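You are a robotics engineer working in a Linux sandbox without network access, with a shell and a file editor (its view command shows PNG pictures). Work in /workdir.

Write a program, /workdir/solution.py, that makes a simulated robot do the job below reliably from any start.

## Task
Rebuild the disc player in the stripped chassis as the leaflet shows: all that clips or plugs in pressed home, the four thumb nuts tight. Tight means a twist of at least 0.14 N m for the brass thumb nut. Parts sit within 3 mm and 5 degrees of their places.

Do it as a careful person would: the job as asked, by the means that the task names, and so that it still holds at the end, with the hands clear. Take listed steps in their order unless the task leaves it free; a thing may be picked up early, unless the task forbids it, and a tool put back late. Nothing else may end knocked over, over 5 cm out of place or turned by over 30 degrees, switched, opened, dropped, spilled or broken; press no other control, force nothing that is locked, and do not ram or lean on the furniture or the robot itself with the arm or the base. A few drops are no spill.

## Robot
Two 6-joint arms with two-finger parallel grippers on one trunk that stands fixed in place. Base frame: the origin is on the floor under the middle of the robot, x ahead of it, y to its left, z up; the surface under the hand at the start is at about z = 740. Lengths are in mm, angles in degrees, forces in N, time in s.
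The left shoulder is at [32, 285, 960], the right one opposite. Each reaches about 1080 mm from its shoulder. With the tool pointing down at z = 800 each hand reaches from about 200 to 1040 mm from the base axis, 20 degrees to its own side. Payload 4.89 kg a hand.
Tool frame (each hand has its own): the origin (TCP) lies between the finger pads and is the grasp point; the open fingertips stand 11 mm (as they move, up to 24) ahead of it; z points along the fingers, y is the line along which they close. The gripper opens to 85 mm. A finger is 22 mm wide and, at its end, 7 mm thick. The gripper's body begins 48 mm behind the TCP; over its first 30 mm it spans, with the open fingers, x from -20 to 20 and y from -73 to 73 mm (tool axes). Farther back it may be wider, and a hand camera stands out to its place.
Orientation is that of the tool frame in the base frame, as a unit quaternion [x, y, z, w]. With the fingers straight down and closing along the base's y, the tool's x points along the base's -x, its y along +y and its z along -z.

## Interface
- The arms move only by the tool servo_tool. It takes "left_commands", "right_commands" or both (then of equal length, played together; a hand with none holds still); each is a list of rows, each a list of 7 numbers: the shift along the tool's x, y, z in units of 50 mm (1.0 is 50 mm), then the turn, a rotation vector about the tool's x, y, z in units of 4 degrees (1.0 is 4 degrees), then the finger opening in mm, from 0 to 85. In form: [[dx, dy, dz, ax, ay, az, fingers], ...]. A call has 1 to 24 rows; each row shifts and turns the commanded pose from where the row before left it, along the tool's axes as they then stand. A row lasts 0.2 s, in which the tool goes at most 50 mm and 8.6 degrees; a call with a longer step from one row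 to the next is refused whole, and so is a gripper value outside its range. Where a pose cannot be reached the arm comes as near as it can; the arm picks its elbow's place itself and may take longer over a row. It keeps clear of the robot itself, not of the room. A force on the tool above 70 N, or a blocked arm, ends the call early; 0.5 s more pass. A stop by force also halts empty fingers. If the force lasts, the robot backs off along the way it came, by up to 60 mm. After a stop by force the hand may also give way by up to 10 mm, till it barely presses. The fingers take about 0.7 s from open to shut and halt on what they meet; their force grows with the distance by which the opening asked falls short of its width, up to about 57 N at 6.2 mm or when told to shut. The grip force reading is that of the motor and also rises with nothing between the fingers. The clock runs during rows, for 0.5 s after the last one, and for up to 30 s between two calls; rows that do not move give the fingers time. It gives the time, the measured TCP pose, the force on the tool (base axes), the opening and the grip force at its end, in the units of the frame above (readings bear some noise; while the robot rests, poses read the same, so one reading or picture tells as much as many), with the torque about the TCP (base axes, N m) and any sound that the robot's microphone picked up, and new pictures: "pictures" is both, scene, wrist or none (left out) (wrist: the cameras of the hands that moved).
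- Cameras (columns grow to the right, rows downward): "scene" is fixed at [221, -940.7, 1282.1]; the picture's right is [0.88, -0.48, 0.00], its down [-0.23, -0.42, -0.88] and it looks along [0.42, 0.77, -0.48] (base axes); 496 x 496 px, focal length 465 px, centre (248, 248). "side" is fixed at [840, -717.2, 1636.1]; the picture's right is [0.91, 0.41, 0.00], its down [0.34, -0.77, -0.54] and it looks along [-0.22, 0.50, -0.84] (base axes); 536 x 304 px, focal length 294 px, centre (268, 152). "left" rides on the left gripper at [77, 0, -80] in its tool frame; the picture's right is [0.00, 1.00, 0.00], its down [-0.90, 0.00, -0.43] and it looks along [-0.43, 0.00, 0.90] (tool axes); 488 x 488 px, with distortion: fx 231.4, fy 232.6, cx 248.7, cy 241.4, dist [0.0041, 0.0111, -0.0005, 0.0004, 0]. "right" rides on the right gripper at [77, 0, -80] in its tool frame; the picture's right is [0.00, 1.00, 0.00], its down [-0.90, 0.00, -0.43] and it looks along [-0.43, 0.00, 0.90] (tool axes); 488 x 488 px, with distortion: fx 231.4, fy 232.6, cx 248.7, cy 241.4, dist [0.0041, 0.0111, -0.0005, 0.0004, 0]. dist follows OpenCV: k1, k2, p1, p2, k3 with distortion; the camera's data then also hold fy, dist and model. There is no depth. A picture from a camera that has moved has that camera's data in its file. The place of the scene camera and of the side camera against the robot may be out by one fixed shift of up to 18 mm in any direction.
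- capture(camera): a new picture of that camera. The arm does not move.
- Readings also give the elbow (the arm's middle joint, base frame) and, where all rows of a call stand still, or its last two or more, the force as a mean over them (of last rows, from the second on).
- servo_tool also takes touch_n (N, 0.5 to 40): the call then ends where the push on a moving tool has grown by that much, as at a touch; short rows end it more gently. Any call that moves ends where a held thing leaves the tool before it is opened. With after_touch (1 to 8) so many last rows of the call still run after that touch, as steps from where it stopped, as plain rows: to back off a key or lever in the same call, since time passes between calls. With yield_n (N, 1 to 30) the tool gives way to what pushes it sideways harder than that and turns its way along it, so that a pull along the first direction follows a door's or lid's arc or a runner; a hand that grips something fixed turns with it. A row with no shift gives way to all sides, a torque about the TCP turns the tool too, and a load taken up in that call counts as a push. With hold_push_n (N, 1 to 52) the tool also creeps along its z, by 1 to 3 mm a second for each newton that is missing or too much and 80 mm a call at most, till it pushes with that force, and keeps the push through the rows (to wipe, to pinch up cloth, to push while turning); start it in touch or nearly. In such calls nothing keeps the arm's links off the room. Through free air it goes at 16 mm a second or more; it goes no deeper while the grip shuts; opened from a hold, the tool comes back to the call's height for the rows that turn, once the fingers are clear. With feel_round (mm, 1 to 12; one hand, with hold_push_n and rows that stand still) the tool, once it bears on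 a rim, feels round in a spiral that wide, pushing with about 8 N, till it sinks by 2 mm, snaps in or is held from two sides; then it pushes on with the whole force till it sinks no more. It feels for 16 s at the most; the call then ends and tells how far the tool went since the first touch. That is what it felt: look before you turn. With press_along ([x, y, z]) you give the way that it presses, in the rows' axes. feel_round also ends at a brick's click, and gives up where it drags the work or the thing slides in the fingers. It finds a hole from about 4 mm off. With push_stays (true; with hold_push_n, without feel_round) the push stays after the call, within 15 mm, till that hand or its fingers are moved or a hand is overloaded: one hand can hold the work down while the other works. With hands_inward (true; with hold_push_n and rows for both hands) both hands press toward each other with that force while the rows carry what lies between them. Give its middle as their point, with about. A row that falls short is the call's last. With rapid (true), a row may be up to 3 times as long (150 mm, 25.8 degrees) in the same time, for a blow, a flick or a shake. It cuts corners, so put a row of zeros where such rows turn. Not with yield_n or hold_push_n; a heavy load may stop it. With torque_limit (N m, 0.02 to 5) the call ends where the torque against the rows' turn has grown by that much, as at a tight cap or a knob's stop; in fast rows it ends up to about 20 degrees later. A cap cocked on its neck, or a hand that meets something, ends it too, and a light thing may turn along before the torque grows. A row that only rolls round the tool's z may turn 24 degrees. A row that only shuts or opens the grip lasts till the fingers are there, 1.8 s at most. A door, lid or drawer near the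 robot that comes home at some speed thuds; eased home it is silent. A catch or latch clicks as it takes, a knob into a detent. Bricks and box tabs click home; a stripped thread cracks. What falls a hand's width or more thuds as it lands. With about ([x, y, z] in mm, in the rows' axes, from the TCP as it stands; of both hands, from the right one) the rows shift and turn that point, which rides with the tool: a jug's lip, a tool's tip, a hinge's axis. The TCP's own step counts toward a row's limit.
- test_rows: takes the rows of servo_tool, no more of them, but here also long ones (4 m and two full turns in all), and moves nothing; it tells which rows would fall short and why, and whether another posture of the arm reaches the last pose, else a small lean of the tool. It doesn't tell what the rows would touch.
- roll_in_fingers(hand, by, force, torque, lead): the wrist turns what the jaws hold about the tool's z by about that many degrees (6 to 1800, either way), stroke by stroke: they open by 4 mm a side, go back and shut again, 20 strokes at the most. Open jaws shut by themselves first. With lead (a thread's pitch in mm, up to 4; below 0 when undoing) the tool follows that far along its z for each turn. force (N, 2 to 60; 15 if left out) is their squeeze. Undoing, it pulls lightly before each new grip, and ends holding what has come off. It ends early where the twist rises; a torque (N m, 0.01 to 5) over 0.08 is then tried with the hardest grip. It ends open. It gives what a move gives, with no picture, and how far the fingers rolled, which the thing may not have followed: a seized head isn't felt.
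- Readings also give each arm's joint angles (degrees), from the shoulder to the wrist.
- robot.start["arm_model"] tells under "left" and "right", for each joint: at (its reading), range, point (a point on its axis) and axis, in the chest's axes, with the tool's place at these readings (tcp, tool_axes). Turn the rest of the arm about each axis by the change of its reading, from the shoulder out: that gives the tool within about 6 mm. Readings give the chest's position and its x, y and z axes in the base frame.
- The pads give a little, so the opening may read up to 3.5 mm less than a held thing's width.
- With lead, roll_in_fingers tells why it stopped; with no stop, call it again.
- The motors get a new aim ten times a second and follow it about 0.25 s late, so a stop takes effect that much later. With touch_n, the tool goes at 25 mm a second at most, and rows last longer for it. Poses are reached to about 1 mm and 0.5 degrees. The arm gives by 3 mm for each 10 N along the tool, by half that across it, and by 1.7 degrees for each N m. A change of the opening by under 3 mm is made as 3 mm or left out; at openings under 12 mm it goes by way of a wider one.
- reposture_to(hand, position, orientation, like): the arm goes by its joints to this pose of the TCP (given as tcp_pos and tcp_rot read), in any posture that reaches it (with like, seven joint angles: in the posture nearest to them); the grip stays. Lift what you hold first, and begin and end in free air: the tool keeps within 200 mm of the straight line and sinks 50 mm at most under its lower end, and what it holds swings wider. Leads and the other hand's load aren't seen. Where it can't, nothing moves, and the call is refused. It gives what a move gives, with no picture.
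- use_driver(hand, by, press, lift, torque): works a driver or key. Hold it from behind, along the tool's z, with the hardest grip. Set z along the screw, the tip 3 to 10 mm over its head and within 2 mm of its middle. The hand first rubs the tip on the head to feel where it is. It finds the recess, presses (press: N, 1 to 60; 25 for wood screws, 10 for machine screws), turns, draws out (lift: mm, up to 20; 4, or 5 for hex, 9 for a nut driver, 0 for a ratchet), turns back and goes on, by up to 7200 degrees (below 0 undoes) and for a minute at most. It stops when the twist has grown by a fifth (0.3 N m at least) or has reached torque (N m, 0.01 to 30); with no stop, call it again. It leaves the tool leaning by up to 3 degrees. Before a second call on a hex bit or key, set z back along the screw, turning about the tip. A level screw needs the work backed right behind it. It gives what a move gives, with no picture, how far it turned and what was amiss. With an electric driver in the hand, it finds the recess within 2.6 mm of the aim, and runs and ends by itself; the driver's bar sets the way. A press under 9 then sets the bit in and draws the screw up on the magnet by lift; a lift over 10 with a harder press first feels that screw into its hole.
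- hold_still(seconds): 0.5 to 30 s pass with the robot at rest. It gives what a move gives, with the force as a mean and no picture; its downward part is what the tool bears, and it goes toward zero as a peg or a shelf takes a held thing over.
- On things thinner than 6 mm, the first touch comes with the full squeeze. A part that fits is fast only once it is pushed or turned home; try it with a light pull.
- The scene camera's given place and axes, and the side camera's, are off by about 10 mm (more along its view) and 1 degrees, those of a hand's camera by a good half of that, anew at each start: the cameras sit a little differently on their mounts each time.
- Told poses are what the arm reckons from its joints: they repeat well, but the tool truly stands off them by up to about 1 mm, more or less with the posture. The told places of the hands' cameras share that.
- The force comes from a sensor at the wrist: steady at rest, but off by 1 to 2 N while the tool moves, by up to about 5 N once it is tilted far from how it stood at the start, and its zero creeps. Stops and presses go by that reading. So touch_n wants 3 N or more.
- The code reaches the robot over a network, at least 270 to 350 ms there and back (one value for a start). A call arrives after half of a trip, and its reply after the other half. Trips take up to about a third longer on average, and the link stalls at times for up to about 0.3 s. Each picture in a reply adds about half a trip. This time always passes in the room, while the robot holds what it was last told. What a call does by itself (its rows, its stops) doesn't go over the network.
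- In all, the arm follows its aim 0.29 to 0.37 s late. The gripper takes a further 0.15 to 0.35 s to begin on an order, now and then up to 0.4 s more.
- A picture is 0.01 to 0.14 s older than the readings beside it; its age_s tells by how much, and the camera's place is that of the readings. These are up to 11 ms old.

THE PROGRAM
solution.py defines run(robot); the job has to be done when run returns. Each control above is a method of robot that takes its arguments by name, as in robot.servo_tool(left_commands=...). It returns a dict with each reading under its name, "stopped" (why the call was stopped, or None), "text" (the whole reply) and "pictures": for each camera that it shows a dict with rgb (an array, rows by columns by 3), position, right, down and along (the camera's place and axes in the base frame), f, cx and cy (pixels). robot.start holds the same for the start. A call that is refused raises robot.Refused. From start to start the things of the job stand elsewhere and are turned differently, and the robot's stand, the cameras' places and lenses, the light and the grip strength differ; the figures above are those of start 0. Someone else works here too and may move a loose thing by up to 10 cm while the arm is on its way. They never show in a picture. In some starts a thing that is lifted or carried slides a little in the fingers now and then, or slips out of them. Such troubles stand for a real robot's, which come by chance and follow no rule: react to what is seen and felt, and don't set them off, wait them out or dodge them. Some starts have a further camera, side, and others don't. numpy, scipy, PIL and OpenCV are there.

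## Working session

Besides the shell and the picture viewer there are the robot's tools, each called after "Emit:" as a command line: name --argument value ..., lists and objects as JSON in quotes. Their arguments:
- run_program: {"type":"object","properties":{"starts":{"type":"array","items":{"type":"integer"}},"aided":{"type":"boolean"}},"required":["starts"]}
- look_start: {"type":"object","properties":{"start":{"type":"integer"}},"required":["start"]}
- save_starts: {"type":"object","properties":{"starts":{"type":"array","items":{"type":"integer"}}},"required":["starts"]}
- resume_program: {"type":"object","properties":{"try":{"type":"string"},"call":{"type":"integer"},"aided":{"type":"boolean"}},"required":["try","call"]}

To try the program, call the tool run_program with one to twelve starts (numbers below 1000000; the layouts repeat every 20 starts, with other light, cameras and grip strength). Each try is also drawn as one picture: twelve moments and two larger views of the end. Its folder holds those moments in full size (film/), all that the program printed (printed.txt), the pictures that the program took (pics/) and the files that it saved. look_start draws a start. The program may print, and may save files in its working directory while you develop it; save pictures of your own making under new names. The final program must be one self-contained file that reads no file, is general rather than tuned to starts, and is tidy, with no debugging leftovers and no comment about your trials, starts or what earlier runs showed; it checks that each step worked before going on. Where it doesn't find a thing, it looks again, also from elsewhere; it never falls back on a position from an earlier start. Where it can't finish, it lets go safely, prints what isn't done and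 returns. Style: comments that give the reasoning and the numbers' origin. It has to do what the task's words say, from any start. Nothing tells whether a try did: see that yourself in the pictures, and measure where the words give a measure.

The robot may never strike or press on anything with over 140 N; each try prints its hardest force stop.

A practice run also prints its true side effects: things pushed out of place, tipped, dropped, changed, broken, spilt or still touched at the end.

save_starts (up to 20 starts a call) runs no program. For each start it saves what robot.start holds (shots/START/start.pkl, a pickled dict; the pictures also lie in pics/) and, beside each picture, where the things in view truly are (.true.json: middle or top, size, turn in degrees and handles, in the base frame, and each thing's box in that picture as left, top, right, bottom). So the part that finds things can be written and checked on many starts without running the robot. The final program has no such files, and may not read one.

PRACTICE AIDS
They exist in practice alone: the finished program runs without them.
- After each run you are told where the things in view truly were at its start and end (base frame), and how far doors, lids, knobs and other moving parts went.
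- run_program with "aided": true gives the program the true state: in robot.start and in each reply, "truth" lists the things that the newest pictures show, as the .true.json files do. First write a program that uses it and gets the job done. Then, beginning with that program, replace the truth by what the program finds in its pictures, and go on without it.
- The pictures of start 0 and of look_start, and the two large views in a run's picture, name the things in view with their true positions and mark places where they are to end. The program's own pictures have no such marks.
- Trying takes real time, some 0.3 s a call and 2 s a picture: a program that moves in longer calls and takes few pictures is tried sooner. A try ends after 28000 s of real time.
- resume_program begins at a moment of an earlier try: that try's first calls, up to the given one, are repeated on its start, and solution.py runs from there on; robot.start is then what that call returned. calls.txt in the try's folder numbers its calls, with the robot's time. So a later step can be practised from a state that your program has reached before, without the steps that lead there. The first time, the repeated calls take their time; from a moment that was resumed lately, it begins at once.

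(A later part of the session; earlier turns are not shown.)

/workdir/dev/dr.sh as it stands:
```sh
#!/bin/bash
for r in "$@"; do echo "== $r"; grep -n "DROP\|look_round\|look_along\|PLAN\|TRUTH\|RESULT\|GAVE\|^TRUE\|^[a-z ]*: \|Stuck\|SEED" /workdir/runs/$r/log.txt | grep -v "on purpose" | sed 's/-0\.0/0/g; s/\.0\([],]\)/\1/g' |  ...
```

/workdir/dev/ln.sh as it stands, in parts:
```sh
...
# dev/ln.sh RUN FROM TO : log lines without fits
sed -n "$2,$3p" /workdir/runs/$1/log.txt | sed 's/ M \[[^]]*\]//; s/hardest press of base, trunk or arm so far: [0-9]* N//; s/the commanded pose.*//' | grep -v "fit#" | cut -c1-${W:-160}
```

Emit:
run_program --starts '[150,151,152,153,154,155,156,157,158,159,160,161]' --aided true

```text
start 150: the program ran to its end; ended at 2559 s after 630 calls; force stops 0; side effects: none; picture: runs/044_start150/film.png
truly, at the start (base frame, mm): stripped player chassis middle [727.0, -75.0, 777.0], turned -90.0 degrees; mains switch block middle [840.0, 347.0, 762.0], turned 78.0 degrees; blue rubber damper middle [604.0, 134.0, 746.0], turned -65.0 degrees; blue rubber damper middle [502.0, 119.0, 746.0], turned -77.0 degrees; blue rubber damper middle [913.0, 161.0, 754.0], turned -34.0 degrees; blue rubber damper middle [900.0, 373.0, 747.0], turned 2.0 degrees; black disc drive middle [697.0, 210.0, 764.0], turned -90.0 degrees; blue display board middle [874.0, -296.0, 753.0], turned -84.0 degrees; black front panel middle [884.0, -35.0, 771.0], turned -90.0 degrees; brown mains board middle [834.0, 215.0, 762.0], turned 0.0 degrees; green decoder board middle [700.0, -337.0, 762.0], turned -90.0 degrees; white ceramic fuse middle [897.0, 290.0, 751.0], turned -2.0 degrees; finned cooler middle [814.0, -313.0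, 758.0], turned -90.0 degrees; tuner module middle [759.0, -405.0, 754.0], turned 165.0 degrees; brass thumb nut middle [786.0, -442.0, 754.0], turned 105.0 degrees; brass thumb nut middle [604.0, -506.0, 748.0], turned -124.0 degrees
truly, at the end (base frame, mm): stripped player chassis middle [727.0, -75.0, 777.0], turned -90.0 degrees; mains switch block middle [820.0, 63.0, 791.0], turned -90.0 degrees; black disc drive middle [735.0, -67.0, 791.0], turned -90.0 degrees; blue display board middle [671.0, -262.0, 764.0], turned 0.0 degrees; black front panel middle [636.0, -75.0, 786.0], turned -90.0 degrees; brown mains board middle [735.0, 63.0, 785.0], turned -90.0 degrees; green decoder board middle [742.0, -203.0, 785.0], turned -90.0 degrees; white ceramic fuse middle [695.0, 63.0, 782.0], turned -90.0 degrees; finned cooler middle [701.0, -201.0, 786.0], turned -90.0 degrees; tuner module middle [750.0, -234.0, 790.0], turned -90.0 degrees; brass thumb nut middle [791.0, -11.0, 788.0], turned 139.0 degrees; brass thumb nut middle [679.0, -123.0, 788.0], turned -155.0 degrees; brass thumb nut middle [679.0, -11.0, 788.0], turned 169.0 degrees; brass thumb nut middle [791.0, -123.0, 788.0], turned -45.0 degrees; grey clamp bridge middle [735.0, -67.0, 806.0], turned -90.0 degrees
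left 1 ['display']

start 151: the program ran to its end; ended at 2610 s after 620 calls; force stops 0; side effects: none; picture: runs/044_start151/film.png
truly, at the start (base frame, mm): stripped player chassis middle [677.0, 75.0, 777.0], turned -90.0 degrees; mains switch block middle [802.0, 466.0, 762.0], turned -142.0 degrees; blue rubber damper middle [622.0, 473.0, 754.0], turned -70.0 degrees; blue rubber damper middle [629.0, 508.0, 754.0], turned -104.0 degrees; blue rubber damper middle [694.0, 524.0, 749.0], turned 161.0 degrees; blue rubber damper middle [802.0, 527.0, 747.0], turned -1.0 degrees; black disc drive middle [605.0, 363.0, 764.0], turned 104.0 degrees; blue display board middle [889.0, -353.0, 752.0], turned 50.0 degrees; black front panel middle [834.0, 115.0, 771.0], turned -90.0 degrees; brown mains board middle [784.0, 365.0, 762.0], turned 0.0 degrees; green decoder board middle [650.0, -187.0, 762.0], turned -90.0 degrees; white ceramic fuse middle [876.0, 475.0, 751.0], turned 44.0 degrees; finned cooler middle [717.0, -281.0, 758.0], turned -6.0 degrees; tuner module middle [766.0, -237.0, 766.0], turned -90.0 degrees; brass thumb nut middle [629.0, -266.0, 754.0], turned -15.0 degrees; brass thumb nut middle [568.0, -326.0, 754.0], turned -150.0 degrees
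truly, at the end (base frame, mm): stripped player chassis middle [676.0, 75.0, 777.0], turned -90.0 degrees; mains switch block middle [769.0, 213.0, 791.0], turned -90.0 degrees; blue rubber damper middle [740.0, 26.0, 769.0], turned -85.0 degrees; blue rubber damper middle [741.0, 139.0, 769.0], turned -134.0 degrees; blue rubber damper middle [628.0, 27.0, 769.0], turned 98.0 degrees; blue rubber damper middle [628.0, 139.0, 769.0], turned 68.0 degrees; black disc drive middle [685.0, 83.0, 791.0], turned -90.0 degrees; blue display board middle [857.0, -262.0, 765.0], turned -5.0 degrees; black front panel middle [585.0, 75.0, 786.0], turned -90.0 degrees; brown mains board middle [685.0, 213.0, 785.0], turned -90.0 degrees; green decoder board middle [691.0, -53.0, 785.0], turned -90.0 degrees; white ceramic fuse middle [645.0, 213.0, 782.0], turned 90.0 degrees; finned cooler middle [650.0, -51.0, 786.0], turned -90.0 degrees; tuner module middle [699.0, -84.0, 790.0], turned -90.0 degrees; brass thumb nut middle [741.0, 139.0, 788.0], turned 1.0 degrees; brass thumb nut middle [629.0, 139.0, 788.0], turned -128.0 degrees
left 1 ['display']

start 152: the program ran to its end; ended at 2062 s after 580 calls; force stops 0; side effects: none; picture: runs/044_start152/film.png
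truly, at the start (base frame, mm): stripped player chassis middle [577.0, 25.0, 777.0], turned -90.0 degrees; mains switch block middle [776.0, 393.0, 762.0], turned -93.0 degrees; blue rubber damper middle [372.0, 262.0, 746.0], turned 11.0 degrees; blue rubber damper middle [426.0, 309.0, 746.0], turned -38.0 degrees; blue rubber damper middle [639.0, 475.0, 746.0], turned -11.0 degrees; blue rubber damper middle [690.0, 420.0, 754.0], turned 8.0 degrees; black disc drive middle [547.0, 310.0, 764.0], turned -90.0 degrees; blue display board middle [790.0, -377.0, 752.0], turned -116.0 degrees; black front panel middle [734.0, 65.0, 771.0], turned -90.0 degrees; brown mains board middle [684.0, 315.0, 762.0], turned 0.0 degrees; green decoder board middle [519.0, -221.0, 762.0], turned 90.0 degrees; white ceramic fuse middle [757.0, 315.0, 759.0], turned -90.0 degrees; finned cooler middle [491.0, -304.0, 758.0], turned 25.0 degrees; tuner module middle [659.0, -322.0, 754.0], turned -4.0 degrees; brass thumb nut middle [611.0, -196.0, 754.0], turned -95.0 degrees; brass thumb nut middle [424.0, -397.0, 746.0], turned 117.0 degrees
truly, at the end (base frame, mm): 
left 4 ['thumb nut']

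start 153: the program ran to its end; ended at 2203 s after 559 calls; force stops 0; side effects: none; picture: runs/044_start153/film.png
truly, at the start (base frame, mm): stripped player chassis middle [727.0, 25.0, 777.0], turned -90.0 degrees; mains switch block middle [836.0, 441.0, 762.0], turned 167.0 degrees; blue rubber damper middle [602.0, 276.0, 746.0], turned -172.0 degrees; blue rubber damper middle [580.0, 386.0, 746.0], turned -150.0 degrees; blue rubber damper middle [914.0, 384.0, 754.0], turned -75.0 degrees; blue rubber damper middle [892.0, 461.0, 754.0], turned 126.0 degrees; black disc drive middle [697.0, 310.0, 764.0], turned -90.0 degrees; blue display board middle [910.0, -419.0, 752.0], turned 86.0 degrees; black front panel middle [884.0, 65.0, 771.0], turned -90.0 degrees; brown mains board middle [834.0, 315.0, 762.0], turned 0.0 degrees; green decoder board middle [700.0, -237.0, 762.0], turned -90.0 degrees; white ceramic fuse middle [768.0, 458.0, 751.0], turned 127.0 degrees; finned cooler middle [825.0, -204.0, 758.0], turned 116.0 degrees; tuner module middle [817.0, -287.0, 766.0], turned -90.0 degrees; brass thumb nut middle [653.0, -308.0, 754.0], turned -18.0 degrees; brass thumb nut middle [562.0, -415.0, 746.0], turned 31.0 degrees
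truly, at the end (base frame, mm): stripped player chassis middle [727.0, 26.0, 777.0], turned -90.0 degrees; mains switch block middle [820.0, 163.0, 791.0], turned -90.0 degrees; blue rubber damper middle [679.0, -23.0, 769.0], turned -140.0 degrees; blue rubber damper middle [791.0, -23.0, 769.0], turned -162.0 degrees; blue rubber damper middle [679.0, 89.0, 769.0], turned -103.0 degrees; blue rubber damper middle [791.0, 90.0, 769.0], turned 113.0 degrees; black disc drive middle [735.0, 33.0, 791.0], turned -90.0 degrees; blue display board middle [652.0, -91.0, 781.0], turned -90.0 degrees; black front panel middle [636.0, 26.0, 786.0], turned -90.0 degrees; brown mains board middle [735.0, 164.0, 785.0], turned -90.0 degrees; green decoder board middle [742.0, -102.0, 785.0], turned -90.0 degrees; white ceramic fuse middle [695.0, 164.0, 782.0], turned 90.0 degrees; finned cooler middle [701.0, -101.0, 786.0], turned 90.0 degrees; tuner module middle [750.0, -133.0, 790.0], turned -90.0 degrees; brass thumb nut middle [791.0, 89.0, 788.0], turned -1.0 degrees; brass thumb nut middle [679.0, -22.0, 788.0], turned -154.0 degrees
left 0 []

start 154: the program ran to its end; ended at 2637 s after 625 calls; force stops 0; side effects: none; picture: runs/044_start154/film.png
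truly, at the start (base frame, mm): stripped player chassis middle [627.0, 75.0, 777.0], turned -90.0 degrees; mains switch block middle [690.0, 528.0, 759.0], turned 42.0 degrees; blue rubber damper middle [350.0, 252.0, 746.0], turned -22.0 degrees; blue rubber damper middle [550.0, 502.0, 754.0], turned -13.0 degrees; blue rubber damper middle [691.0, 396.0, 754.0], turned -155.0 degrees; blue rubber damper middle [805.0, 315.0, 754.0], turned 92.0 degrees; black disc drive middle [551.0, 360.0, 764.0], turned 7.0 degrees; blue display board middle [754.0, -327.0, 753.0], turned -119.0 degrees; black front panel middle [784.0, 115.0, 771.0], turned -90.0 degrees; brown mains board middle [819.0, 473.0, 762.0], turned 77.0 degrees; green decoder board middle [600.0, -187.0, 762.0], turned -90.0 degrees; white ceramic fuse middle [643.0, 420.0, 751.0], turned 87.0 degrees; finned cooler middle [747.0, -163.0, 758.0], turned 7.0 degrees; tuner module middle [619.0, -258.0, 754.0], turned -23.0 degrees; brass thumb nut middle [532.0, -271.0, 754.0], turned -104.0 degrees; brass thumb nut middle [540.0, -321.0, 754.0], turned 12.0 degrees
truly, at the end (base frame, mm): stripped player chassis middle [626.0, 75.0, 777.0], turned -90.0 degrees; mains switch block middle [718.0, 213.0, 791.0], turned -89.0 degrees; blue rubber damper middle [690.0, 27.0, 769.0], turned -43.0 degrees; black disc drive middle [634.0, 83.0, 791.0], turned -90.0 degrees; blue display board middle [552.0, -41.0, 781.0], turned -90.0 degrees; black front panel middle [697.0, 82.0, 803.0], turned -90.0 degrees; brown mains board middle [634.0, 213.0, 785.0], turned -90.0 degrees; green decoder board middle [641.0, -53.0, 785.0], turned -90.0 degrees; white ceramic fuse middle [594.0, 213.0, 782.0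], turned 90.0 degrees; finned cooler middle [600.0, -51.0, 786.0], turned -90.0 degrees; tuner module middle [649.0, -84.0, 790.0], turned -90.0 degrees; brass thumb nut middle [578.0, 27.0, 788.0], turned -154.0 degrees; brass thumb nut middle [690.0, 27.0, 788.0], turned 28.0 degrees; brass thumb nut middle [690.0, 139.0, 788.0], turned -34.0 degrees; brass thumb nut middle [578.0, 139.0, 788.0], turned -147.0 degrees; grey clamp bridge middle [634.0, 83.0, 806.0], turned 90.0 degrees
left 1 ['front panel']

start 155: the program ran to its end; ended at 2215 s after 548 calls; force stops 0; side effects: none; picture: runs/044_start155/film.png
truly, at the start (base frame, mm): stripped player chassis middle [577.0, 25.0, 777.0], turned -90.0 degrees; mains switch block middle [716.0, 417.0, 762.0], turned -90.0 degrees; blue rubber damper middle [557.0, 456.0, 754.0], turned 74.0 degrees; blue rubber damper middle [374.0, 314.0, 746.0], turned 81.0 degrees; blue rubber damper middle [626.0, 406.0, 754.0], turned 36.0 degrees; blue rubber damper middle [769.0, 427.0, 754.0], turned 140.0 degrees; black disc drive middle [547.0, 310.0, 764.0], turned -90.0 degrees; blue display board middle [726.0, -347.0, 766.0], turned -90.0 degrees; black front panel middle [734.0, 65.0, 771.0], turned -90.0 degrees; brown mains board middle [684.0, 315.0, 762.0], turned 0.0 degrees; green decoder board middle [550.0, -237.0, 762.0], turned -90.0 degrees; white ceramic fuse middle [621.0, 449.0, 751.0], turned 63.0 degrees; finned cooler middle [679.0, -365.0, 758.0], turned -54.0 degrees; tuner module middle [679.0, -268.0, 755.0], turned 82.0 degrees; brass thumb nut middle [491.0, -333.0, 754.0], turned 5.0 degrees; brass thumb nut middle [484.0, -367.0, 754.0], turned 80.0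 degrees
truly, at the end (base frame, mm): stripped player chassis middle [576.0, 25.0, 777.0], turned -90.0 degrees; mains switch block middle [668.0, 163.0, 791.0], turned -90.0 degrees; blue rubber damper middle [528.0, 89.0, 769.0], turned 32.0 degrees; blue rubber damper middle [527.0, -23.0, 769.0], turned 80.0 degrees; blue rubber damper middle [640.0, -23.0, 769.0], turned 22.0 degrees; blue rubber damper middle [639.0, 89.0, 769.0], turned 124.0 degrees; black disc drive middle [583.0, 33.0, 791.0], turned -90.0 degrees; blue display board middle [502.0, -91.0, 781.0], turned -90.0 degrees; black front panel middle [485.0, 25.0, 786.0], turned -90.0 degrees; brown mains board middle [583.0, 163.0, 785.0], turned -90.0 degrees; green decoder board middle [591.0, -103.0, 785.0], turned -90.0 degrees; white ceramic fuse middle [543.0, 163.0, 782.0], turned 90.0 degrees; finned cooler middle [550.0, -101.0, 786.0], turned -90.0 degrees; tuner module middle [599.0, -134.0, 790.0], turned -90.0 degrees; brass thumb nut middle [528.0, -23.0, 788.0], turned -7.0 degrees; brass thumb nut middle [527.0, 89.0, 788.0], turned 149.0 degrees
left 0 []

start 156: the program ran to its end; ended at 4118 s after 983 calls; force stops 0; side effects: none; picture: runs/044_start156/film.png
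truly, at the start (base frame, mm): stripped player chassis middle [677.0, 75.0, 777.0], turned -90.0 degrees; mains switch block middle [859.0, 472.0, 762.0], turned 165.0 degrees; blue rubber damper middle [491.0, 455.0, 746.0], turned -53.0 degrees; blue rubber damper middle [512.0, 346.0, 746.0], turned -90.0 degrees; blue rubber damper middle [785.0, 467.0, 754.0], turned -73.0 degrees; blue rubber damper middle [694.0, 508.0, 754.0], turned 145.0 degrees; black disc drive middle [647.0, 360.0, 764.0], turned -90.0 degrees; blue display board middle [826.0, -297.0, 766.0], turned -90.0 degrees; black front panel middle [834.0, 115.0, 771.0], turned -90.0 degrees; brown mains board middle [784.0, 365.0, 762.0], turned 0.0 degrees; green decoder board middle [650.0, -187.0, 762.0], turned -90.0 degrees; white ceramic fuse middle [896.0, 291.0, 743.0], turned -142.0 degrees; finned cooler middle [767.0, -292.0, 758.0], turned -120.0 degrees; tuner module middle [787.0, -179.0, 754.0], turned 102.0 degrees; brass thumb nut middle [706.0, -261.0, 754.0], turned 2.0 degrees; brass thumb nut middle [554.0, -319.0, 749.0], turned 160.0 degrees
truly, at the end (base frame, mm): stripped player chassis middle [676.0, 76.0, 777.0], turned -90.0 degrees; mains switch block middle [769.0, 214.0, 791.0], turned -90.0 degrees; black disc drive middle [684.0, 84.0, 791.0], turned -90.0 degrees; blue display board middle [591.0, 67.0, 768.0], turned -91.0 degrees; black front panel middle [834.0, 115.0, 771.0], turned -90.0 degrees; brown mains board middle [684.0, 214.0, 785.0], turned -90.0 degrees; green decoder board middle [691.0, -52.0, 785.0], turned -90.0 degrees; white ceramic fuse middle [644.0, 213.0, 782.0], turned -90.0 degrees; finned cooler middle [768.0, -298.0,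 758.0], turned -118.0 degrees; tuner module middle [754.0, -257.0, 755.0], turned 90.0 degrees; brass thumb nut middle [740.0, 28.0, 788.0], turned 15.0 degrees; brass thumb nut middle [628.0, 28.0, 788.0], turned 112.0 degrees; brass thumb nut middle [740.0, 140.0, 788.0], turned 141.0 degrees; grey clamp bridge middle [684.0, 84.0, 806.0], turned 90.0 degrees; blue cloth middle [663.0, -486.0, 761.0], its own corners [[793.0, -534.0, 741.0], [748.0, -459.0, 741.0], [599.0, -423.0, 741.0], [532.0, -566.0, 762.0]], 28% lying open
left 4 ['tuner']

start 157: the program ran to its end; ended at 1912 s after 486 calls; force stops 0; side effects: none; picture: runs/044_start157/film.png
truly, at the start (base frame, mm): stripped player chassis middle [577.0, 25.0, 777.0], turned -90.0 degrees; mains switch block middle [792.0, 448.0, 759.0], turned 57.0 degrees; blue rubber damper middle [329.0, 339.0, 746.0], turned 28.0 degrees; blue rubber damper middle [565.0, 481.0, 747.0], turned 168.0 degrees; blue rubber damper middle [791.0, 328.0, 746.0], turned -11.0 degrees; blue rubber damper middle [639.0, 451.0, 754.0], turned 60.0 degrees; black disc drive middle [547.0, 310.0, 764.0], turned -90.0 degrees; blue display board middle [763.0, -354.0, 753.0], turned 13.0 degrees; black front panel middle [734.0, 65.0, 771.0], turned -90.0 degrees; brown mains board middle [684.0, 315.0, 762.0], turned 0.0 degrees; green decoder board middle [550.0, -237.0, 762.0], turned -90.0 degrees; white ceramic fuse middle [765.0, 261.0, 751.0], turned 87.0 degrees; finned cooler middle [661.0, -228.0, 758.0], turned 34.0 degrees; tuner module middle [583.0, -335.0, 754.0], turned 98.0 degrees; brass thumb nut middle [524.0, -324.0, 754.0], turned 93.0 degrees; brass thumb nut middle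 [608.0, -386.0, 754.0], turned 174.0 degrees
truly, at the end (base frame, mm): stripped player chassis middle [576.0, 25.0, 777.0], turned -90.0 degrees; mains switch block middle [667.0, 163.0, 791.0], turned -90.0 degrees; blue rubber damper middle [640.0, 90.0, 769.0], turned 42.0 degrees; blue rubber damper middle [528.0, -23.0, 769.0], turned 144.0 degrees; blue rubber damper middle [527.0, 89.0, 769.0], turned -43.0 degrees; blue rubber damper middle [640.0, -23.0, 769.0], turned -8.0 degrees; black disc drive middle [584.0, 34.0, 791.0], turned -90.0 degrees; blue display board middle [502.0, -92.0, 781.0], turned -90.0 degrees; black front panel middle [484.0, 24.0, 786.0], turned -90.0 degrees; brown mains board middle [583.0, 163.0, 785.0], turned -89.0 degrees; green decoder board middle [591.0, -103.0, 785.0], turned -90.0 degrees; white ceramic fuse middle [543.0, 163.0, 782.0], turned 91.0 degrees; finned cooler middle [550.0, -101.0, 786.0], turned 90.0 degrees; tuner module middle [599.0, -134.0, 790.0], turned -90.0 degrees; brass thumb nut middle [640.0, -22.0, 788.0], turned 114.0 degrees; brass thumb nut middle [639.0, 90.0, 788.0], turned -153.0 degrees
left 0 []

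start 158: the program ran to its end; ended at 2478 s after 621 calls; force stops 0; side effects: none; picture: runs/044_start158/film.png
truly, at the start (base frame, mm): stripped player chassis middle [627.0, -25.0, 777.0], turned -90.0 degrees; mains switch block middle [846.0, 357.0, 759.0], turned -48.0 degrees; blue rubber damper middle [449.0, 173.0, 746.0], turned 16.0 degrees; blue rubber damper middle [458.0, 367.0, 746.0], turned 30.0 degrees; blue rubber damper middle [636.0, 406.0, 754.0], turned 125.0 degrees; blue rubber damper middle [693.0, 423.0, 749.0], turned 173.0 degrees; black disc drive middle [597.0, 260.0, 764.0], turned -90.0 degrees; blue display board middle [816.0, -419.0, 753.0], turned 125.0 degrees; black front panel middle [784.0, 15.0, 771.0], turned -90.0 degrees; brown mains board middle [734.0, 265.0, 762.0], turned 0.0 degrees; green decoder board middle [547.0, -277.0, 762.0], turned 83.0 degrees; white ceramic fuse middle [680.0, 401.0, 751.0], turned 177.0 degrees; finned cooler middle [708.0, -390.0, 758.0], turned -150.0 degrees; tuner module middle [642.0, -374.0, 754.0], turned -146.0 degrees; brass thumb nut middle [558.0, -402.0, 754.0], turned -127.0 degrees; brass thumb nut middle [661.0, -477.0, 749.0], turned -175.0 degrees
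truly, at the end (base frame, mm): stripped player chassis middle [626.0, -25.0, 777.0], turned -90.0 degrees; mains switch block middle [718.0, 112.0, 791.0], turned -90.0 degrees; blue rubber damper middle [578.0, 39.0, 769.0], turned -13.0 degrees; blue rubber damper middle [690.0, -73.0, 769.0], turned 112.0 degrees; blue rubber damper middle [578.0, -73.0, 769.0], turned 66.0 degrees; black disc drive middle [633.0, -17.0, 791.0], turned -90.0 degrees; blue display board middle [552.0, -141.0, 781.0], turned -90.0 degrees; black front panel middle [765.0, 14.0, 763.0], turned -89.0 degrees; brown mains board middle [634.0, 113.0, 785.0], turned -90.0 degrees; green decoder board middle [641.0, -153.0, 785.0], turned -90.0 degrees; white ceramic fuse middle [594.0, 113.0, 782.0], turned 90.0 degrees; finned cooler middle [600.0, -151.0, 786.0], turned -90.0 degrees; tuner module middle [649.0, -184.0, 790.0], turned -90.0 degrees; brass thumb nut middle [578.0, -73.0, 788.0], turned 20.0 degrees; brass thumb nut middle [578.0, 39.0, 788.0], turned -71.0 degrees; brass thumb nut middle [690.0, -73.0, 788.0], turned 144.0 degrees
left 1 ['front panel']

start 159: the program ran to its end; ended at 3173 s after 736 calls; force stops 0; side effects: none; picture: runs/044_start159/film.png
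truly, at the start (base frame, mm): stripped player chassis middle [677.0, 75.0, 777.0], turned -90.0 degrees; mains switch block middle [788.0, 507.0, 762.0], turned 142.0 degrees; blue rubber damper middle [537.0, 546.0, 746.0], turned -109.0 degrees; blue rubber damper middle [512.0, 388.0, 746.0], turned 121.0 degrees; blue rubber damper middle [723.0, 491.0, 754.0], turned 116.0 degrees; blue rubber damper middle [865.0, 468.0, 754.0], turned -66.0 degrees; black disc drive middle [647.0, 360.0, 764.0], turned -90.0 degrees; blue display board middle [788.0, -319.0, 753.0], turned 32.0 degrees; black front panel middle [834.0, 115.0, 771.0], turned -90.0 degrees; brown mains board middle [784.0, 365.0, 762.0], turned 0.0 degrees; green decoder board middle [650.0, -187.0, 762.0], turned -90.0 degrees; white ceramic fuse middle [845.0, 455.0, 751.0], turned -96.0 degrees; finned cooler middle [768.0, -203.0, 758.0], turned -35.0 degrees; tuner module middle [693.0, -304.0, 754.0], turned -136.0 degrees; brass thumb nut middle [611.0, -279.0, 754.0], turned 138.0 degrees; brass thumb nut middle [554.0, -371.0, 746.0], turned -95.0 degrees
truly, at the end (base frame, mm): stripped player chassis middle [674.0, 77.0, 777.0], turned -92.0 degrees; mains switch block middle [771.0, 212.0, 791.0], turned -92.0 degrees; blue rubber damper middle [628.0, 142.0, 769.0], turned -130.0 degrees; blue rubber damper middle [740.0, 139.0, 769.0], turned 108.0 degrees; blue rubber damper middle [625.0, 30.0, 769.0], turned 110.0 degrees; blue rubber damper middle [737.0, 27.0, 769.0], turned -71.0 degrees; black disc drive middle [682.0, 84.0, 791.0], turned -92.0 degrees; blue display board middle [597.0, -37.0, 781.0], turned -92.0 degrees; black front panel middle [583.0, 79.0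, 786.0], turned -92.0 degrees; brown mains board middle [686.0, 214.0, 785.0], turned -91.0 degrees; green decoder board middle [686.0, -52.0, 785.0], turned -92.0 degrees; white ceramic fuse middle [646.0, 215.0, 782.0], turned -91.0 degrees; finned cooler middle [645.0, -48.0, 786.0], turned -92.0 degrees; tuner module middle [720.0, -91.0, 791.0], turned -96.0 degrees; brass thumb nut middle [737.0, 27.0, 788.0], turned 150.0 degrees; brass thumb nut middle [625.0, 30.0, 788.0], turned -172.0 degrees
left 2 ['tuner']

start 160: the program ran to its end; ended at 2570 s after 616 calls; force stops 0; side effects: none; picture: runs/044_start160/film.png
truly, at the start (base frame, mm): stripped player chassis middle [577.0, -75.0, 777.0], turned -90.0 degrees; mains switch block middle [701.0, 339.0, 762.0], turned 77.0 degrees; blue rubber damper middle [298.0, 323.0, 746.0], turned 168.0 degrees; blue rubber damper middle [307.0, 283.0, 746.0], turned -122.0 degrees; blue rubber damper middle [760.0, 185.0, 754.0], turned -33.0 degrees; blue rubber damper middle [602.0, 374.0, 747.0], turned -180.0 degrees; black disc drive middle [516.0, 212.0, 764.0], turned -16.0 degrees; blue display board middle [794.0, -505.0, 751.0], turned -58.0 degrees; black front panel middle [734.0, -35.0, 771.0], turned -90.0 degrees; brown mains board middle [684.0, 215.0, 762.0], turned 0.0 degrees; green decoder board middle [550.0, -337.0, 762.0], turned -90.0 degrees; white ceramic fuse middle [808.0, 297.0, 743.0], turned -143.0 degrees; finned cooler middle [669.0, -324.0, 758.0], turned 25.0 degrees; tuner module middle [655.0, -438.0, 754.0], turned 167.0 degrees; brass thumb nut middle [515.0, -410.0, 754.0], turned -179.0 degrees; brass thumb nut middle [609.0, -477.0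, 754.0], turned 46.0 degrees
truly, at the end (base frame, mm): stripped player chassis middle [576.0, -75.0, 777.0], turned -90.0 degrees; mains switch block middle [669.0, 64.0, 791.0], turned -90.0 degrees; blue rubber damper middle [529.0, -11.0, 769.0], turned 127.0 degrees; blue rubber damper middle [640.0, -11.0, 769.0], turned -113.0 degrees; black disc drive middle [584.0, -67.0, 791.0], turned -90.0 degrees; blue display board middle [502.0, -190.0, 781.0], turned -90.0 degrees; black front panel middle [708.0, -53.0, 760.0], turned -90.0 degrees; brown mains board middle [584.0, 63.0, 785.0], turned -90.0 degrees; green decoder board middle [591.0, -203.0, 785.0], turned -90.0 degrees; white ceramic fuse middle [544.0, 63.0, 782.0], turned -90.0 degrees; finned cooler middle [550.0, -201.0, 786.0], turned 90.0 degrees; tuner module middle [599.0, -234.0, 790.0], turned -90.0 degrees; brass thumb nut middle [640.0, -11.0, 788.0], turned -148.0 degrees; brass thumb nut middle [528.0, -11.0, 788.0], turned 77.0 degrees; brass thumb nut middle [528.0, -123.0, 788.0], turned -3.0 degrees; brass thumb nut middle [640.0, -123.0, 788.0], turned 119.0 degrees
left 1 ['front panel']

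start 161: the program ran to its end; ended at 2477 s after 627 calls; force stops 0; side effects: none; picture: runs/044_start161/film.png
truly, at the start (base frame, mm): stripped player chassis middle [577.0, -75.0, 777.0], turned -90.0 degrees; mains switch block middle [632.0, 361.0, 762.0], turned -71.0 degrees; blue rubber damper middle [452.0, 259.0, 746.0], turned -50.0 degrees; blue rubber damper middle [398.0, 132.0, 746.0], turned -67.0 degrees; blue rubber damper middle [666.0, 304.0, 754.0], turned 152.0 degrees; blue rubber damper middle [767.0, 148.0, 754.0], turned 8.0 degrees; black disc drive middle [547.0, 210.0, 764.0], turned -90.0 degrees; blue display board middle [779.0, -505.0, 753.0], turned 41.0 degrees; black front panel middle [734.0, -35.0, 771.0], turned -90.0 degrees; brown mains board middle [684.0, 215.0, 762.0], turned 0.0 degrees; green decoder board middle [488.0, -325.0, 762.0], turned -98.0 degrees; white ceramic fuse middle [800.0, 209.0, 743.0], turned -44.0 degrees; finned cooler middle [618.0, -325.0, 758.0], turned -149.0 degrees; tuner module middle [612.0, -388.0, 754.0], turned -110.0 degrees; brass thumb nut middle [667.0, -418.0, 754.0], turned 92.0 degrees; brass thumb nut middle [642.0, -467.0, 754.0], turned -116.0 degrees
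truly, at the end (base frame, mm): stripped player chassis middle [576.0, -74.0, 777.0], turned -90.0 degrees; mains switch block middle [668.0, 63.0, 791.0], turned -90.0 degrees; blue rubber damper middle [528.0, -123.0, 769.0], turned -163.0 degrees; blue rubber damper middle [640.0, -123.0, 769.0], turned -22.0 degrees; blue rubber damper middle [640.0, -10.0, 769.0], turned 158.0 degrees; blue rubber damper middle [527.0, -10.0, 769.0], turned -20.0 degrees; black disc drive middle [584.0, -66.0, 791.0], turned -90.0 degrees; blue display board middle [501.0, -190.0, 781.0], turned -90.0 degrees; black front panel middle [649.0, -69.0, 803.0], turned -90.0 degrees; brown mains board middle [584.0, 64.0, 785.0], turned -90.0 degrees; green decoder board middle [591.0, -202.0, 785.0], turned -90.0 degrees; white ceramic fuse middle [544.0, 64.0, 782.0], turned 90.0 degrees; finned cooler middle [550.0, -200.0, 786.0], turned 90.0 degrees; tuner module middle [598.0, -233.0, 790.0], turned -90.0 degrees; brass thumb nut middle [528.0, -10.0, 788.0], turned 68.0 degrees; brass thumb nut middle [640.0, -10.0, 788.0], turned -155.0 degrees
left 1 ['front panel']
```

```bash
cd /workdir; grep -c DROP runs/044*/log.txt | sed 's/.*start//; s/.log.txt//' | tr '\n' ' '; echo; grep -n "GAVE UP" runs/044*/log.txt | cut -c1-150; N=400 W=120 dev/dr.sh 044_start152 | tail -8; tail -12 runs/044_start152/log.txt | cut -c1-200
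```

```text
150:4 151:3 152:5 153:6 154:3 155:5 156:4 157:2 158:6 159:5 160:4 161:4 
runs/044_start150/log.txt:794:GAVE UP step display dev time cap
runs/044_start151/log.txt:801:GAVE UP step display dev time cap
runs/044_start152/log.txt:785:GAVE UP step thumb nut it failed too often
runs/044_start152/log.txt:848:GAVE UP step clamp bridge it failed too often
runs/044_start152/log.txt:911:GAVE UP step display it failed too often
runs/044_start152/log.txt:964:GAVE UP step front panel it failed too often
runs/044_start154/log.txt:888:GAVE UP step front panel dev time cap
runs/044_start156/log.txt:542:GAVE UP step tuner dev time cap
runs/044_start156/log.txt:839:GAVE UP step cooler it failed too often
runs/044_start156/log.txt:1314:GAVE UP step display it was not found, or cannot be taken as it lies
runs/044_start156/log.txt:1315:GAVE UP Traceback (most recent call last):
runs/044_start158/log.txt:876:GAVE UP step front panel dev time cap
runs/044_start159/log.txt:440:GAVE UP step tuner dev time cap
runs/044_start159/log.txt:831:GAVE UP step clamp bridge dev time cap
runs/044_start160/log.txt:860:GAVE UP step front panel dev time cap
runs/044_start161/log.txt:868:GAVE UP step front panel dev time cap
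957:PLAN front panel 17.3 left open 22 grip 0 -> seat from [156.9,40.4,24.5] z[0,0,1] x[1,0,0]
958:front panel: no free way for the arm
959:PLAN front panel 19.2 right open 22 grip 0 -> seat from [156.9,40.4,24.5] z[0,0,1] x[1,0,0]
960:front panel: there is no place to look from
962:PLAN front panel 19.3 left open 22 grip 0 -> seat from [156.9,40.4,24.5] z[0,0,1] x[1,0,0]
963:front panel: no free way for the arm
964:GAVE UP step front panel it failed too often
968:RESULT ['thumb nut', 'clamp bridge', 'display', 'front panel']
PLAN front panel 17.3 left open 22 grip 0 -> seat from [156.9,40.4,24.5] z[-0.0,0.0,1.0] x[1.0,-0.0,0.0]
front panel: no free way for the arm
PLAN front panel 19.2 right open 22 grip 0 -> seat from [156.9,40.4,24.5] z[-0.0,0.0,1.0] x[1.0,-0.0,0.0]
front panel: there is no place to look from
  575 t2056 r 6r j85 {'touch_n': 20} @ [-169.5,-369.4,53.3] F [-0.4,-1.1,-1.0] M [0.12,-0.14,0.08] o 84.9 0.0 right hand out of reach, approached as far as the arm can: row 1 (row 1: the arm would mee
PLAN front panel 19.3 left open 22 grip 0 -> seat from [156.9,40.4,24.5] z[-0.0,0.0,1.0] x[1.0,-0.0,0.0]
front panel: no free way for the arm
GAVE UP step front panel it failed too often
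  576 t2060 r 21r j85 {'touch_n': 15} @ [-169.4,-369.4,53.3] F [-0.3,-1.0,-0.5] M [0.15,-0.09,0.07] o 84.9 0.1 right hand out of reach, approached as far as the arm can: row 1 (row 1: the arm would me
CHECKPOINT 576 end real 3118 cpu 341
  577 t2061 r 21r j85 {'touch_n': 15} @ [-169.5,-369.4,53.3] F [-0.2,-1.1,-0.7] M [0.13,-0.1,0.07] o 84.9 0.0 right hand out of reach, approached as far as the arm can: row 1 (row 1: the arm would mee
RESULT ['thumb nut', 'clamp bridge', 'display', 'front panel']
```

```bash
cd /workdir && N=400 W=110 dev/dr.sh 044_start156 | grep -v "None$\|\[False\]" | sed -n '6,42p';  N=400 W=110 dev/dr.sh 044_start159 | grep -v "None$\|\[False\]" | grep -A14 -m1 "PLAN tuner"
```

```text
131:PLAN fuse 171.1 left open 0 grip None -> shove from [219.8,214.3,-5] z[0.1,-0.1,1]
148:   look_round ['[222.2,223,-5.1] z[0.1,0,1]']
149:TRUTH []
151:PLAN fuse 1.4 left open 0 grip None -> shove from [222.2,223,-5.1] z[0.1,0,1]
166:   look_round ['[256.6,275.5,-4.3] z[0,0,1]']
167:TRUTH ['[256.8,276,-4.9]']
168:PLAN fuse 2.2 left open 44 grip 0 -> seat from [256.6,275.5,-4.3] z[0,0,1]
208:PLAN tuner 2.8 right open 63 grip 1 -> holder from [110.1,-254,5.7] z[-0.9,-0.4,0]
249:tuner: it does not go in
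262:PLAN tuner 4.7 right open 63 grip 1 -> holder from [112.2,-253.2,5.8] z[-0.9,-0.4,0]
288:PLAN tuner 3.6 right open 23.6 grip 0 -> seat from [81,-312,18] z[0,0,1]
295:tuner: it is not where it was
299:   look_round ['[78.1,-333.7,7.4] z[0,-1,0]']
300:TRUTH ['[77.8,-334,8.1]']
301:PLAN tuner 9.9 right open 54 grip 2 -> mat from [78.1,-333.7,7.4] z[0,-1,0]
320:PLAN tuner 2.7 right open 63 grip 1 -> holder from [-55,-270,5.8] z[-1,0,0]
347:PLAN tuner 5.6 right open 23.6 grip 0 -> seat from [81,-312,18] z[0,0,1]
354:tuner: it is not where it was
358:   look_round ['[82.1,-326.7,8.8] z[0,-1,0]']
359:TRUTH ['[81.8,-327,9.1]']
360:PLAN tuner 4.1 right open 56.0 grip 1 -> holder from [82.1,-326.7,8.8] z[0,-1,0]
382:PLAN tuner 7.6 right open 23.6 grip 0 -> seat from [81,-312,18] z[0,0,1]
389:tuner: it is not where it was
393:   look_round ['[81,-288.1,6.3] z[0,1,0]']
394:TRUTH ['[80.8,-288,6.1]']
395:PLAN tuner 7.2 right open 63 grip 3 -> mat from [81,-288.1,6.3] z[0,1,0]
414:PLAN tuner 3.1 right open 63 grip 4 -> holder from [-55,-270,5.8] z[1,0,0]
438:PLAN tuner 9.6 right open 23.6 grip 0 -> seat from [81,-312,18] z[0,0,1]
445:tuner: it is not where it was
449:   look_round ['[83,-333.4,7.3] z[0,-1,0.1]']
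450:TRUTH ['[82.8,-334,8.1]']
451:PLAN tuner 3.6 right open 56.0 grip 1 -> holder from [83,-333.4,7.3] z[0,-1,0.1]
474:PLAN tuner 11.6 right open 23.6 grip 0 -> seat from [81,-312,18] z[0,0,1]
481:tuner: it is not where it was
485:   look_round ['[82.5,-287.7,5.9] z[0,1,0]']
486:TRUTH ['[81.8,-288,6.1]']
487:PLAN tuner 7.2 right open 63 grip 3 -> mat from [82.5,-287.7,5.9] z[0,1,0]
200:PLAN tuner 3.1 right open 63 grip 1 -> holder from [15.8,-378.9,5.4] z[1,-0.2,0]
222:PLAN tuner 2.0 right open 23.6 grip 0 -> seat from [90,-312,18] z[0,0,1]
236:DROP tuner [36,-196.6,134.3]
243:   look_round ['[53,-198.8,5.8] z[0,1,0]']
244:TRUTH ['[52.1,-200.2,5.6]']
245:PLAN tuner 9.9 right open 54 grip 2 -> mat from [53,-198.8,5.8] z[0,1,0]
264:PLAN tuner 2.7 right open 63 grip 1 -> holder from [-25,-255,5.8] z[-1,0,0]
306:tuner: it does not go in
319:PLAN tuner 4.8 right open 63 grip 1 -> holder from [-23.3,-254.5,6] z[-1,0,0]
342:PLAN tuner 5.6 right open 23.6 grip 0 -> seat from [81,-312,18] z[0,0,1]
349:tuner: it is not where it was
353:   look_round ['[76.7,-303.9,17.1] z[0,0.2,1]']
354:TRUTH ['[75.9,-304.2,17.6]']
355:PLAN tuner 3.7 right open 23.6 grip 0 -> seat from [76.7,-303.9,17.1] z[0,0.2,1]
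367:tuner: it slipped out of the fingers
```

```bash
cd /workdir && sed -n '208,262p' runs/044_start156/log.txt | sed 's/ M \[[^]]*\]//; s/hardest press of base, trunk or arm so far: [0-9]* N//; s/the commanded pose.*//' | cut -c1-150 | head -44; echo; grep -A24 -m1 "PLAN tuner" runs/038_start116/log.txt | sed 's/ M \[[^]]*\]//; s/hardest press of base, trunk or arm so far: [0-9]* N//; s/the commanded pose.*//' | cut -c1-150
```

```text
PLAN tuner 2.8 right open 63 grip 1 -> holder from [110.1,-254.0,5.7] z[-0.9,-0.4,-0.0]
  147 t414 r 13r j85  @ [98.1,-258.6,105.2] F [0.0,-0.3,1.2] o 84.8 0.1 
    fit#73 TUNER 2 v d [0.66,0.09,0.64] [0.4,0.7,0.4] w 0.49
    fit#74 TUNER 2 v d [-0.01,-0.01,0.01] [0.0,0.0,0.0] w 0.49
    fit#75 TUNER 2 v d [-2.43,-2.11,-0.26] [0.6,-0.6,0.4] w 0.24
    fit#76 TUNER 2 v d [-0.12,-0.05,0.04] [-0.0,0.1,0.0] w 0.24
    fit#77 TUNER 1 v d [0.05,-0.04,0.02] [0.1,-0.2,0.0] w 0.51
    fit#78 TUNER 2 v d [1.47,0.69,0.03] [-0.0,-0.0,0.0] w 0.41
   seen True [112.2,-253.2,5.8] z[-0.9,-0.4,0.0] truth-belief [-2.4,-1.8,0.3]
  149 t418 r 3r j63  @ [79.4,-267.5,47.0] F [-0.3,0.6,1.4] o 62.8 0.0 
  150 t420 r 7r j63 {'touch_n': 6} @ [99.5,-258.0,24.5] F [-0.5,-0.1,0.7] o 62.8 0.1 
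  153 t425 r 3r j0  @ [99.1,-260.4,23.4] F [0.0,0.5,1.8] o 51.2 47.8 
  154 t427 r 4r j0 {'touch_n': 25} @ [99.2,-260.1,43.5] F [-0.2,0.3,0.4] o 51.2 47.6 
  157 t437 r 13r j0 {'touch_n': 12} @ [82.0,-292.9,54.6] F [-0.3,0.7,0.2] o 51.2 48.4 
    fit#79 TUNER 1 v d [0.01,0.41,-0.07] [-0.1,0.1,0.1] w 0.53
    fit#80 TUNER 1 v d [-0.06,0.11,-2.54] [0.3,0.1,0.1] w 0.50
    fit#81 TUNER 1 v d [0.02,0.54,-0.15] [0.2,0.0,0.0] w 0.54
  158 t439 r 3r j0 {'touch_n': 6} @ [82.1,-292.6,43.2] F [-0.9,1.9,0.8] o 51.2 47.9 
     off seat hover [0.4,0.2,9.4] [-0.2,0.4,0.4]
  162 t445 r 7r j0 {'touch_n': 5} @ [81.7,-294.8,37.8] F [-0.6,0.2,1.8] o 51.2 48.0 r6 TOUCH
  163 t447 r 4r j0 {'hold_push_n': 10} @ [81.6,-294.7,37.7] F [-1.7,1.3,9.6] o 51.2 47.4 
  164 t464 r 4r j0 {'hold_push_n': 10, 'feel_round': 3} @ [80.1,-295.7,37.5] F [4.0,3.5,8.7] o 50.8 47.2 the right tool went since the first touch: [-
  165 t465 r 5r j0 {'touch_n': 5} @ [79.1,-296.3,37.4] F [0.1,2.0,2.0] o 50.8 47.3 r3 TOUCH
  166 t467 r 4r j0 {'hold_push_n': 10} @ [78.9,-296.3,37.3] F [1.3,0.7,9.1] o 50.8 48.2 
  167 t473 r 4r j0 {'hold_push_n': 10, 'feel_round': 3} @ [82.4,-298.5,37.7] F [0.5,1.4,1.4] o 50.8 47.0 the right tool went since the first touch: [3
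  168 t474 r 5r j0 {'touch_n': 5} @ [82.4,-297.9,37.5] F [0.3,1.0,1.8] o 50.8 48.0 r3 TOUCH
     off seat sunk False [1.4,-3.0,4.6] [0.4,-0.3,0.1]
  170 t477 r 2r j0 {'touch_n': 12} @ [81.4,-294.6,53.7] F [-1.2,0.6,0.7] o 50.8 47.4 
    fit#82 TUNER 1 v d [0.01,-0.06,0.02] [0.2,0.0,0.0] w 0.47
    fit#83 TUNER 1 v d [0.0,0.24,-0.5] [2.1,0.2,0.2] w 0.54
    fit#84 TUNER 1 v d [-0.02,0.43,0.29] [2.1,0.1,0.2] w 0.57
  171 t479 r 3r j0 {'touch_n': 6} @ [81.4,-294.5,42.3] F [-0.4,0.5,0.3] o 50.8 47.4 
     off seat hover [0.4,0.1,9.5] [0.1,0.1,-0.1]
  172 t481 r 7r j0 {'touch_n': 5} @ [81.7,-294.4,36.9] F [-0.9,0.6,1.3] o 50.8 47.0 r6 TOUCH
  173 t483 r 4r j0 {'hold_push_n': 10} @ [81.7,-294.2,36.7] F [-2.9,-0.1,9.9] o 50.8 47.5 
  174 t490 r 4r j0 {'hold_push_n': 10, 'feel_round': 3} @ [79.0,-292.9,36.4] F [-0.2,0.5,1.6] o 50.8 47.5 the right tool went since the first touch: [
  175 t491 r 4r j0 {'touch_n': 5} @ [79.0,-292.9,36.4] F [-0.1,1.0,0.8] o 50.8 47.4 r3 TOUCH
  176 t493 r 4r j0 {'hold_push_n': 10} @ [79.0,-292.7,36.3] F [-2.8,-0.4,10.1] o 50.8 46.7 
  177 t499 r 4r j0 {'hold_push_n': 10, 'feel_round': 3} @ [78.5,-296.4,36.5] F [0.4,1.5,0.7] o 50.8 47.7 the right tool went since the first touch: [-
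  178 t501 r 4r j0 {'touch_n': 5} @ [78.6,-296.2,36.3] F [-0.7,0.8,1.2] o 50.8 47.2 r3 TOUCH
     off seat sunk False [-2.4,-1.6,3.5] [-0.6,-1.1,-0.5]
tuner: it does not go in
  180 t505 r 6r j0 {'touch_n': 20} @ [78.5,-274.5,73.0] F [-1.4,-0.1,0.3] o 50.8 46.7 
  182 t514 r 12r j0 {'touch_n': 12} @ [99.0,-259.8,53.7] F [1.0,-0.1,0.4] o 50.8 47.0 

PLAN tuner 5.0 right open 63 grip 1 -> holder from [110.2,-253.7,5.5] z[-0.9,-0.4,-0.1]
  128 t369 r 24r j85  @ [84.0,-325.5,103.8] F [0.1,0.2,1.4] o 85.2 0.0 
    fit#63 TUNER 2 v d [0.24,-0.19,-0.02] [-1.2,1.5,0.0] w 0.40
    fit#64 TUNER 2 v d [-0.0,0.0,-0.02] [-0.1,0.1,-0.0] w 0.40
    fit#65 TUNER 2 v d [-0.13,-1.24,-0.28] [-5.8,8.2,-0.0] w 0.15
    fit#66 TUNER 2 v d [-0.12,-0.06,0.12] [-1.2,0.7,0.1] w 0.16
    fit#67 TUNER 1 v d [0.02,-0.01,0.0] [-0.0,0.0,0.1] w 0.46
    fit#68 TUNER 2 v d [-0.24,-0.08,-0.02] [0.0,-0.0,0.3] w 0.38
   seen True [110.2,-254.0,5.8] z[-0.9,-0.4,0.0] truth-belief [-0.5,-0.5,-0.3]
  131 t374 r 3r j63  @ [80.1,-267.6,41.5] F [0.1,0.3,1.4] o 63.2 0.0 
  132 t376 r 5r j63 {'touch_n': 6} @ [95.8,-260.3,23.9] F [-0.2,0.8,1.3] o 63.2 0.1 
  133 t378 r 3r j0  @ [96.1,-260.5,24.1] F [-0.1,0.6,4.1] o 50.8 48.7 
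  134 t380 r 4r j0 {'touch_n': 25} @ [96.2,-259.8,43.8] F [0.0,0.4,1.0] o 50.8 48.4 
  137 t394 r 13r j0 {'touch_n': 12} @ [89.9,-329.9,54.8] F [-1.1,1.2,0.5] o 50.8 48.2 
    fit#69 TUNER 1 v d [-0.04,0.05,-0.08] [-0.0,-0.1,0.1] w 0.37
    fit#70 TUNER 1 v d [-0.04,0.32,0.35] [4.2,-0.0,0.1] w 0.45
    fit#71 TUNER 1 v d [-0.04,1.61,-0.12] [1.1,-0.1,0.1] w 0.47
  138 t396 r 3r j0 {'touch_n': 6} @ [89.2,-329.0,44.2] F [-0.7,1.4,0.1] o 50.8 48.3 
     off seat hover [0.1,-0.3,8.5] [0.2,-0.1,0.2]
  140 t400 r 7r j0 {'touch_n': 5} @ [89.8,-328.6,35.6] F [-0.7,1.7,1.1] o 50.8 48.3 r7 TOUCH
     off seat sunk True [-0.2,0.6,0.9] [0.2,0.1,-0.0]
  141 t402 r 2r j56  @ [89.3,-329.3,35.5] F [-1.0,1.3,0.3] o 55.5 0.2 
PLAN tuner 2.0 right open 23.6 grip 0 -> seat from [90.0,-312.0,18.0] z[0.0,0.0,1.0]
  143 t408 r 18r j85  @ [142.0,-311.8,110.7] F [-0.2,0.4,0.2] o 85.2 0.1 
    fit#72 TUNER 2 v d [-0.16,-0.65,-1.0] [-0.4,-0.2,-0.1] w 0.35
```

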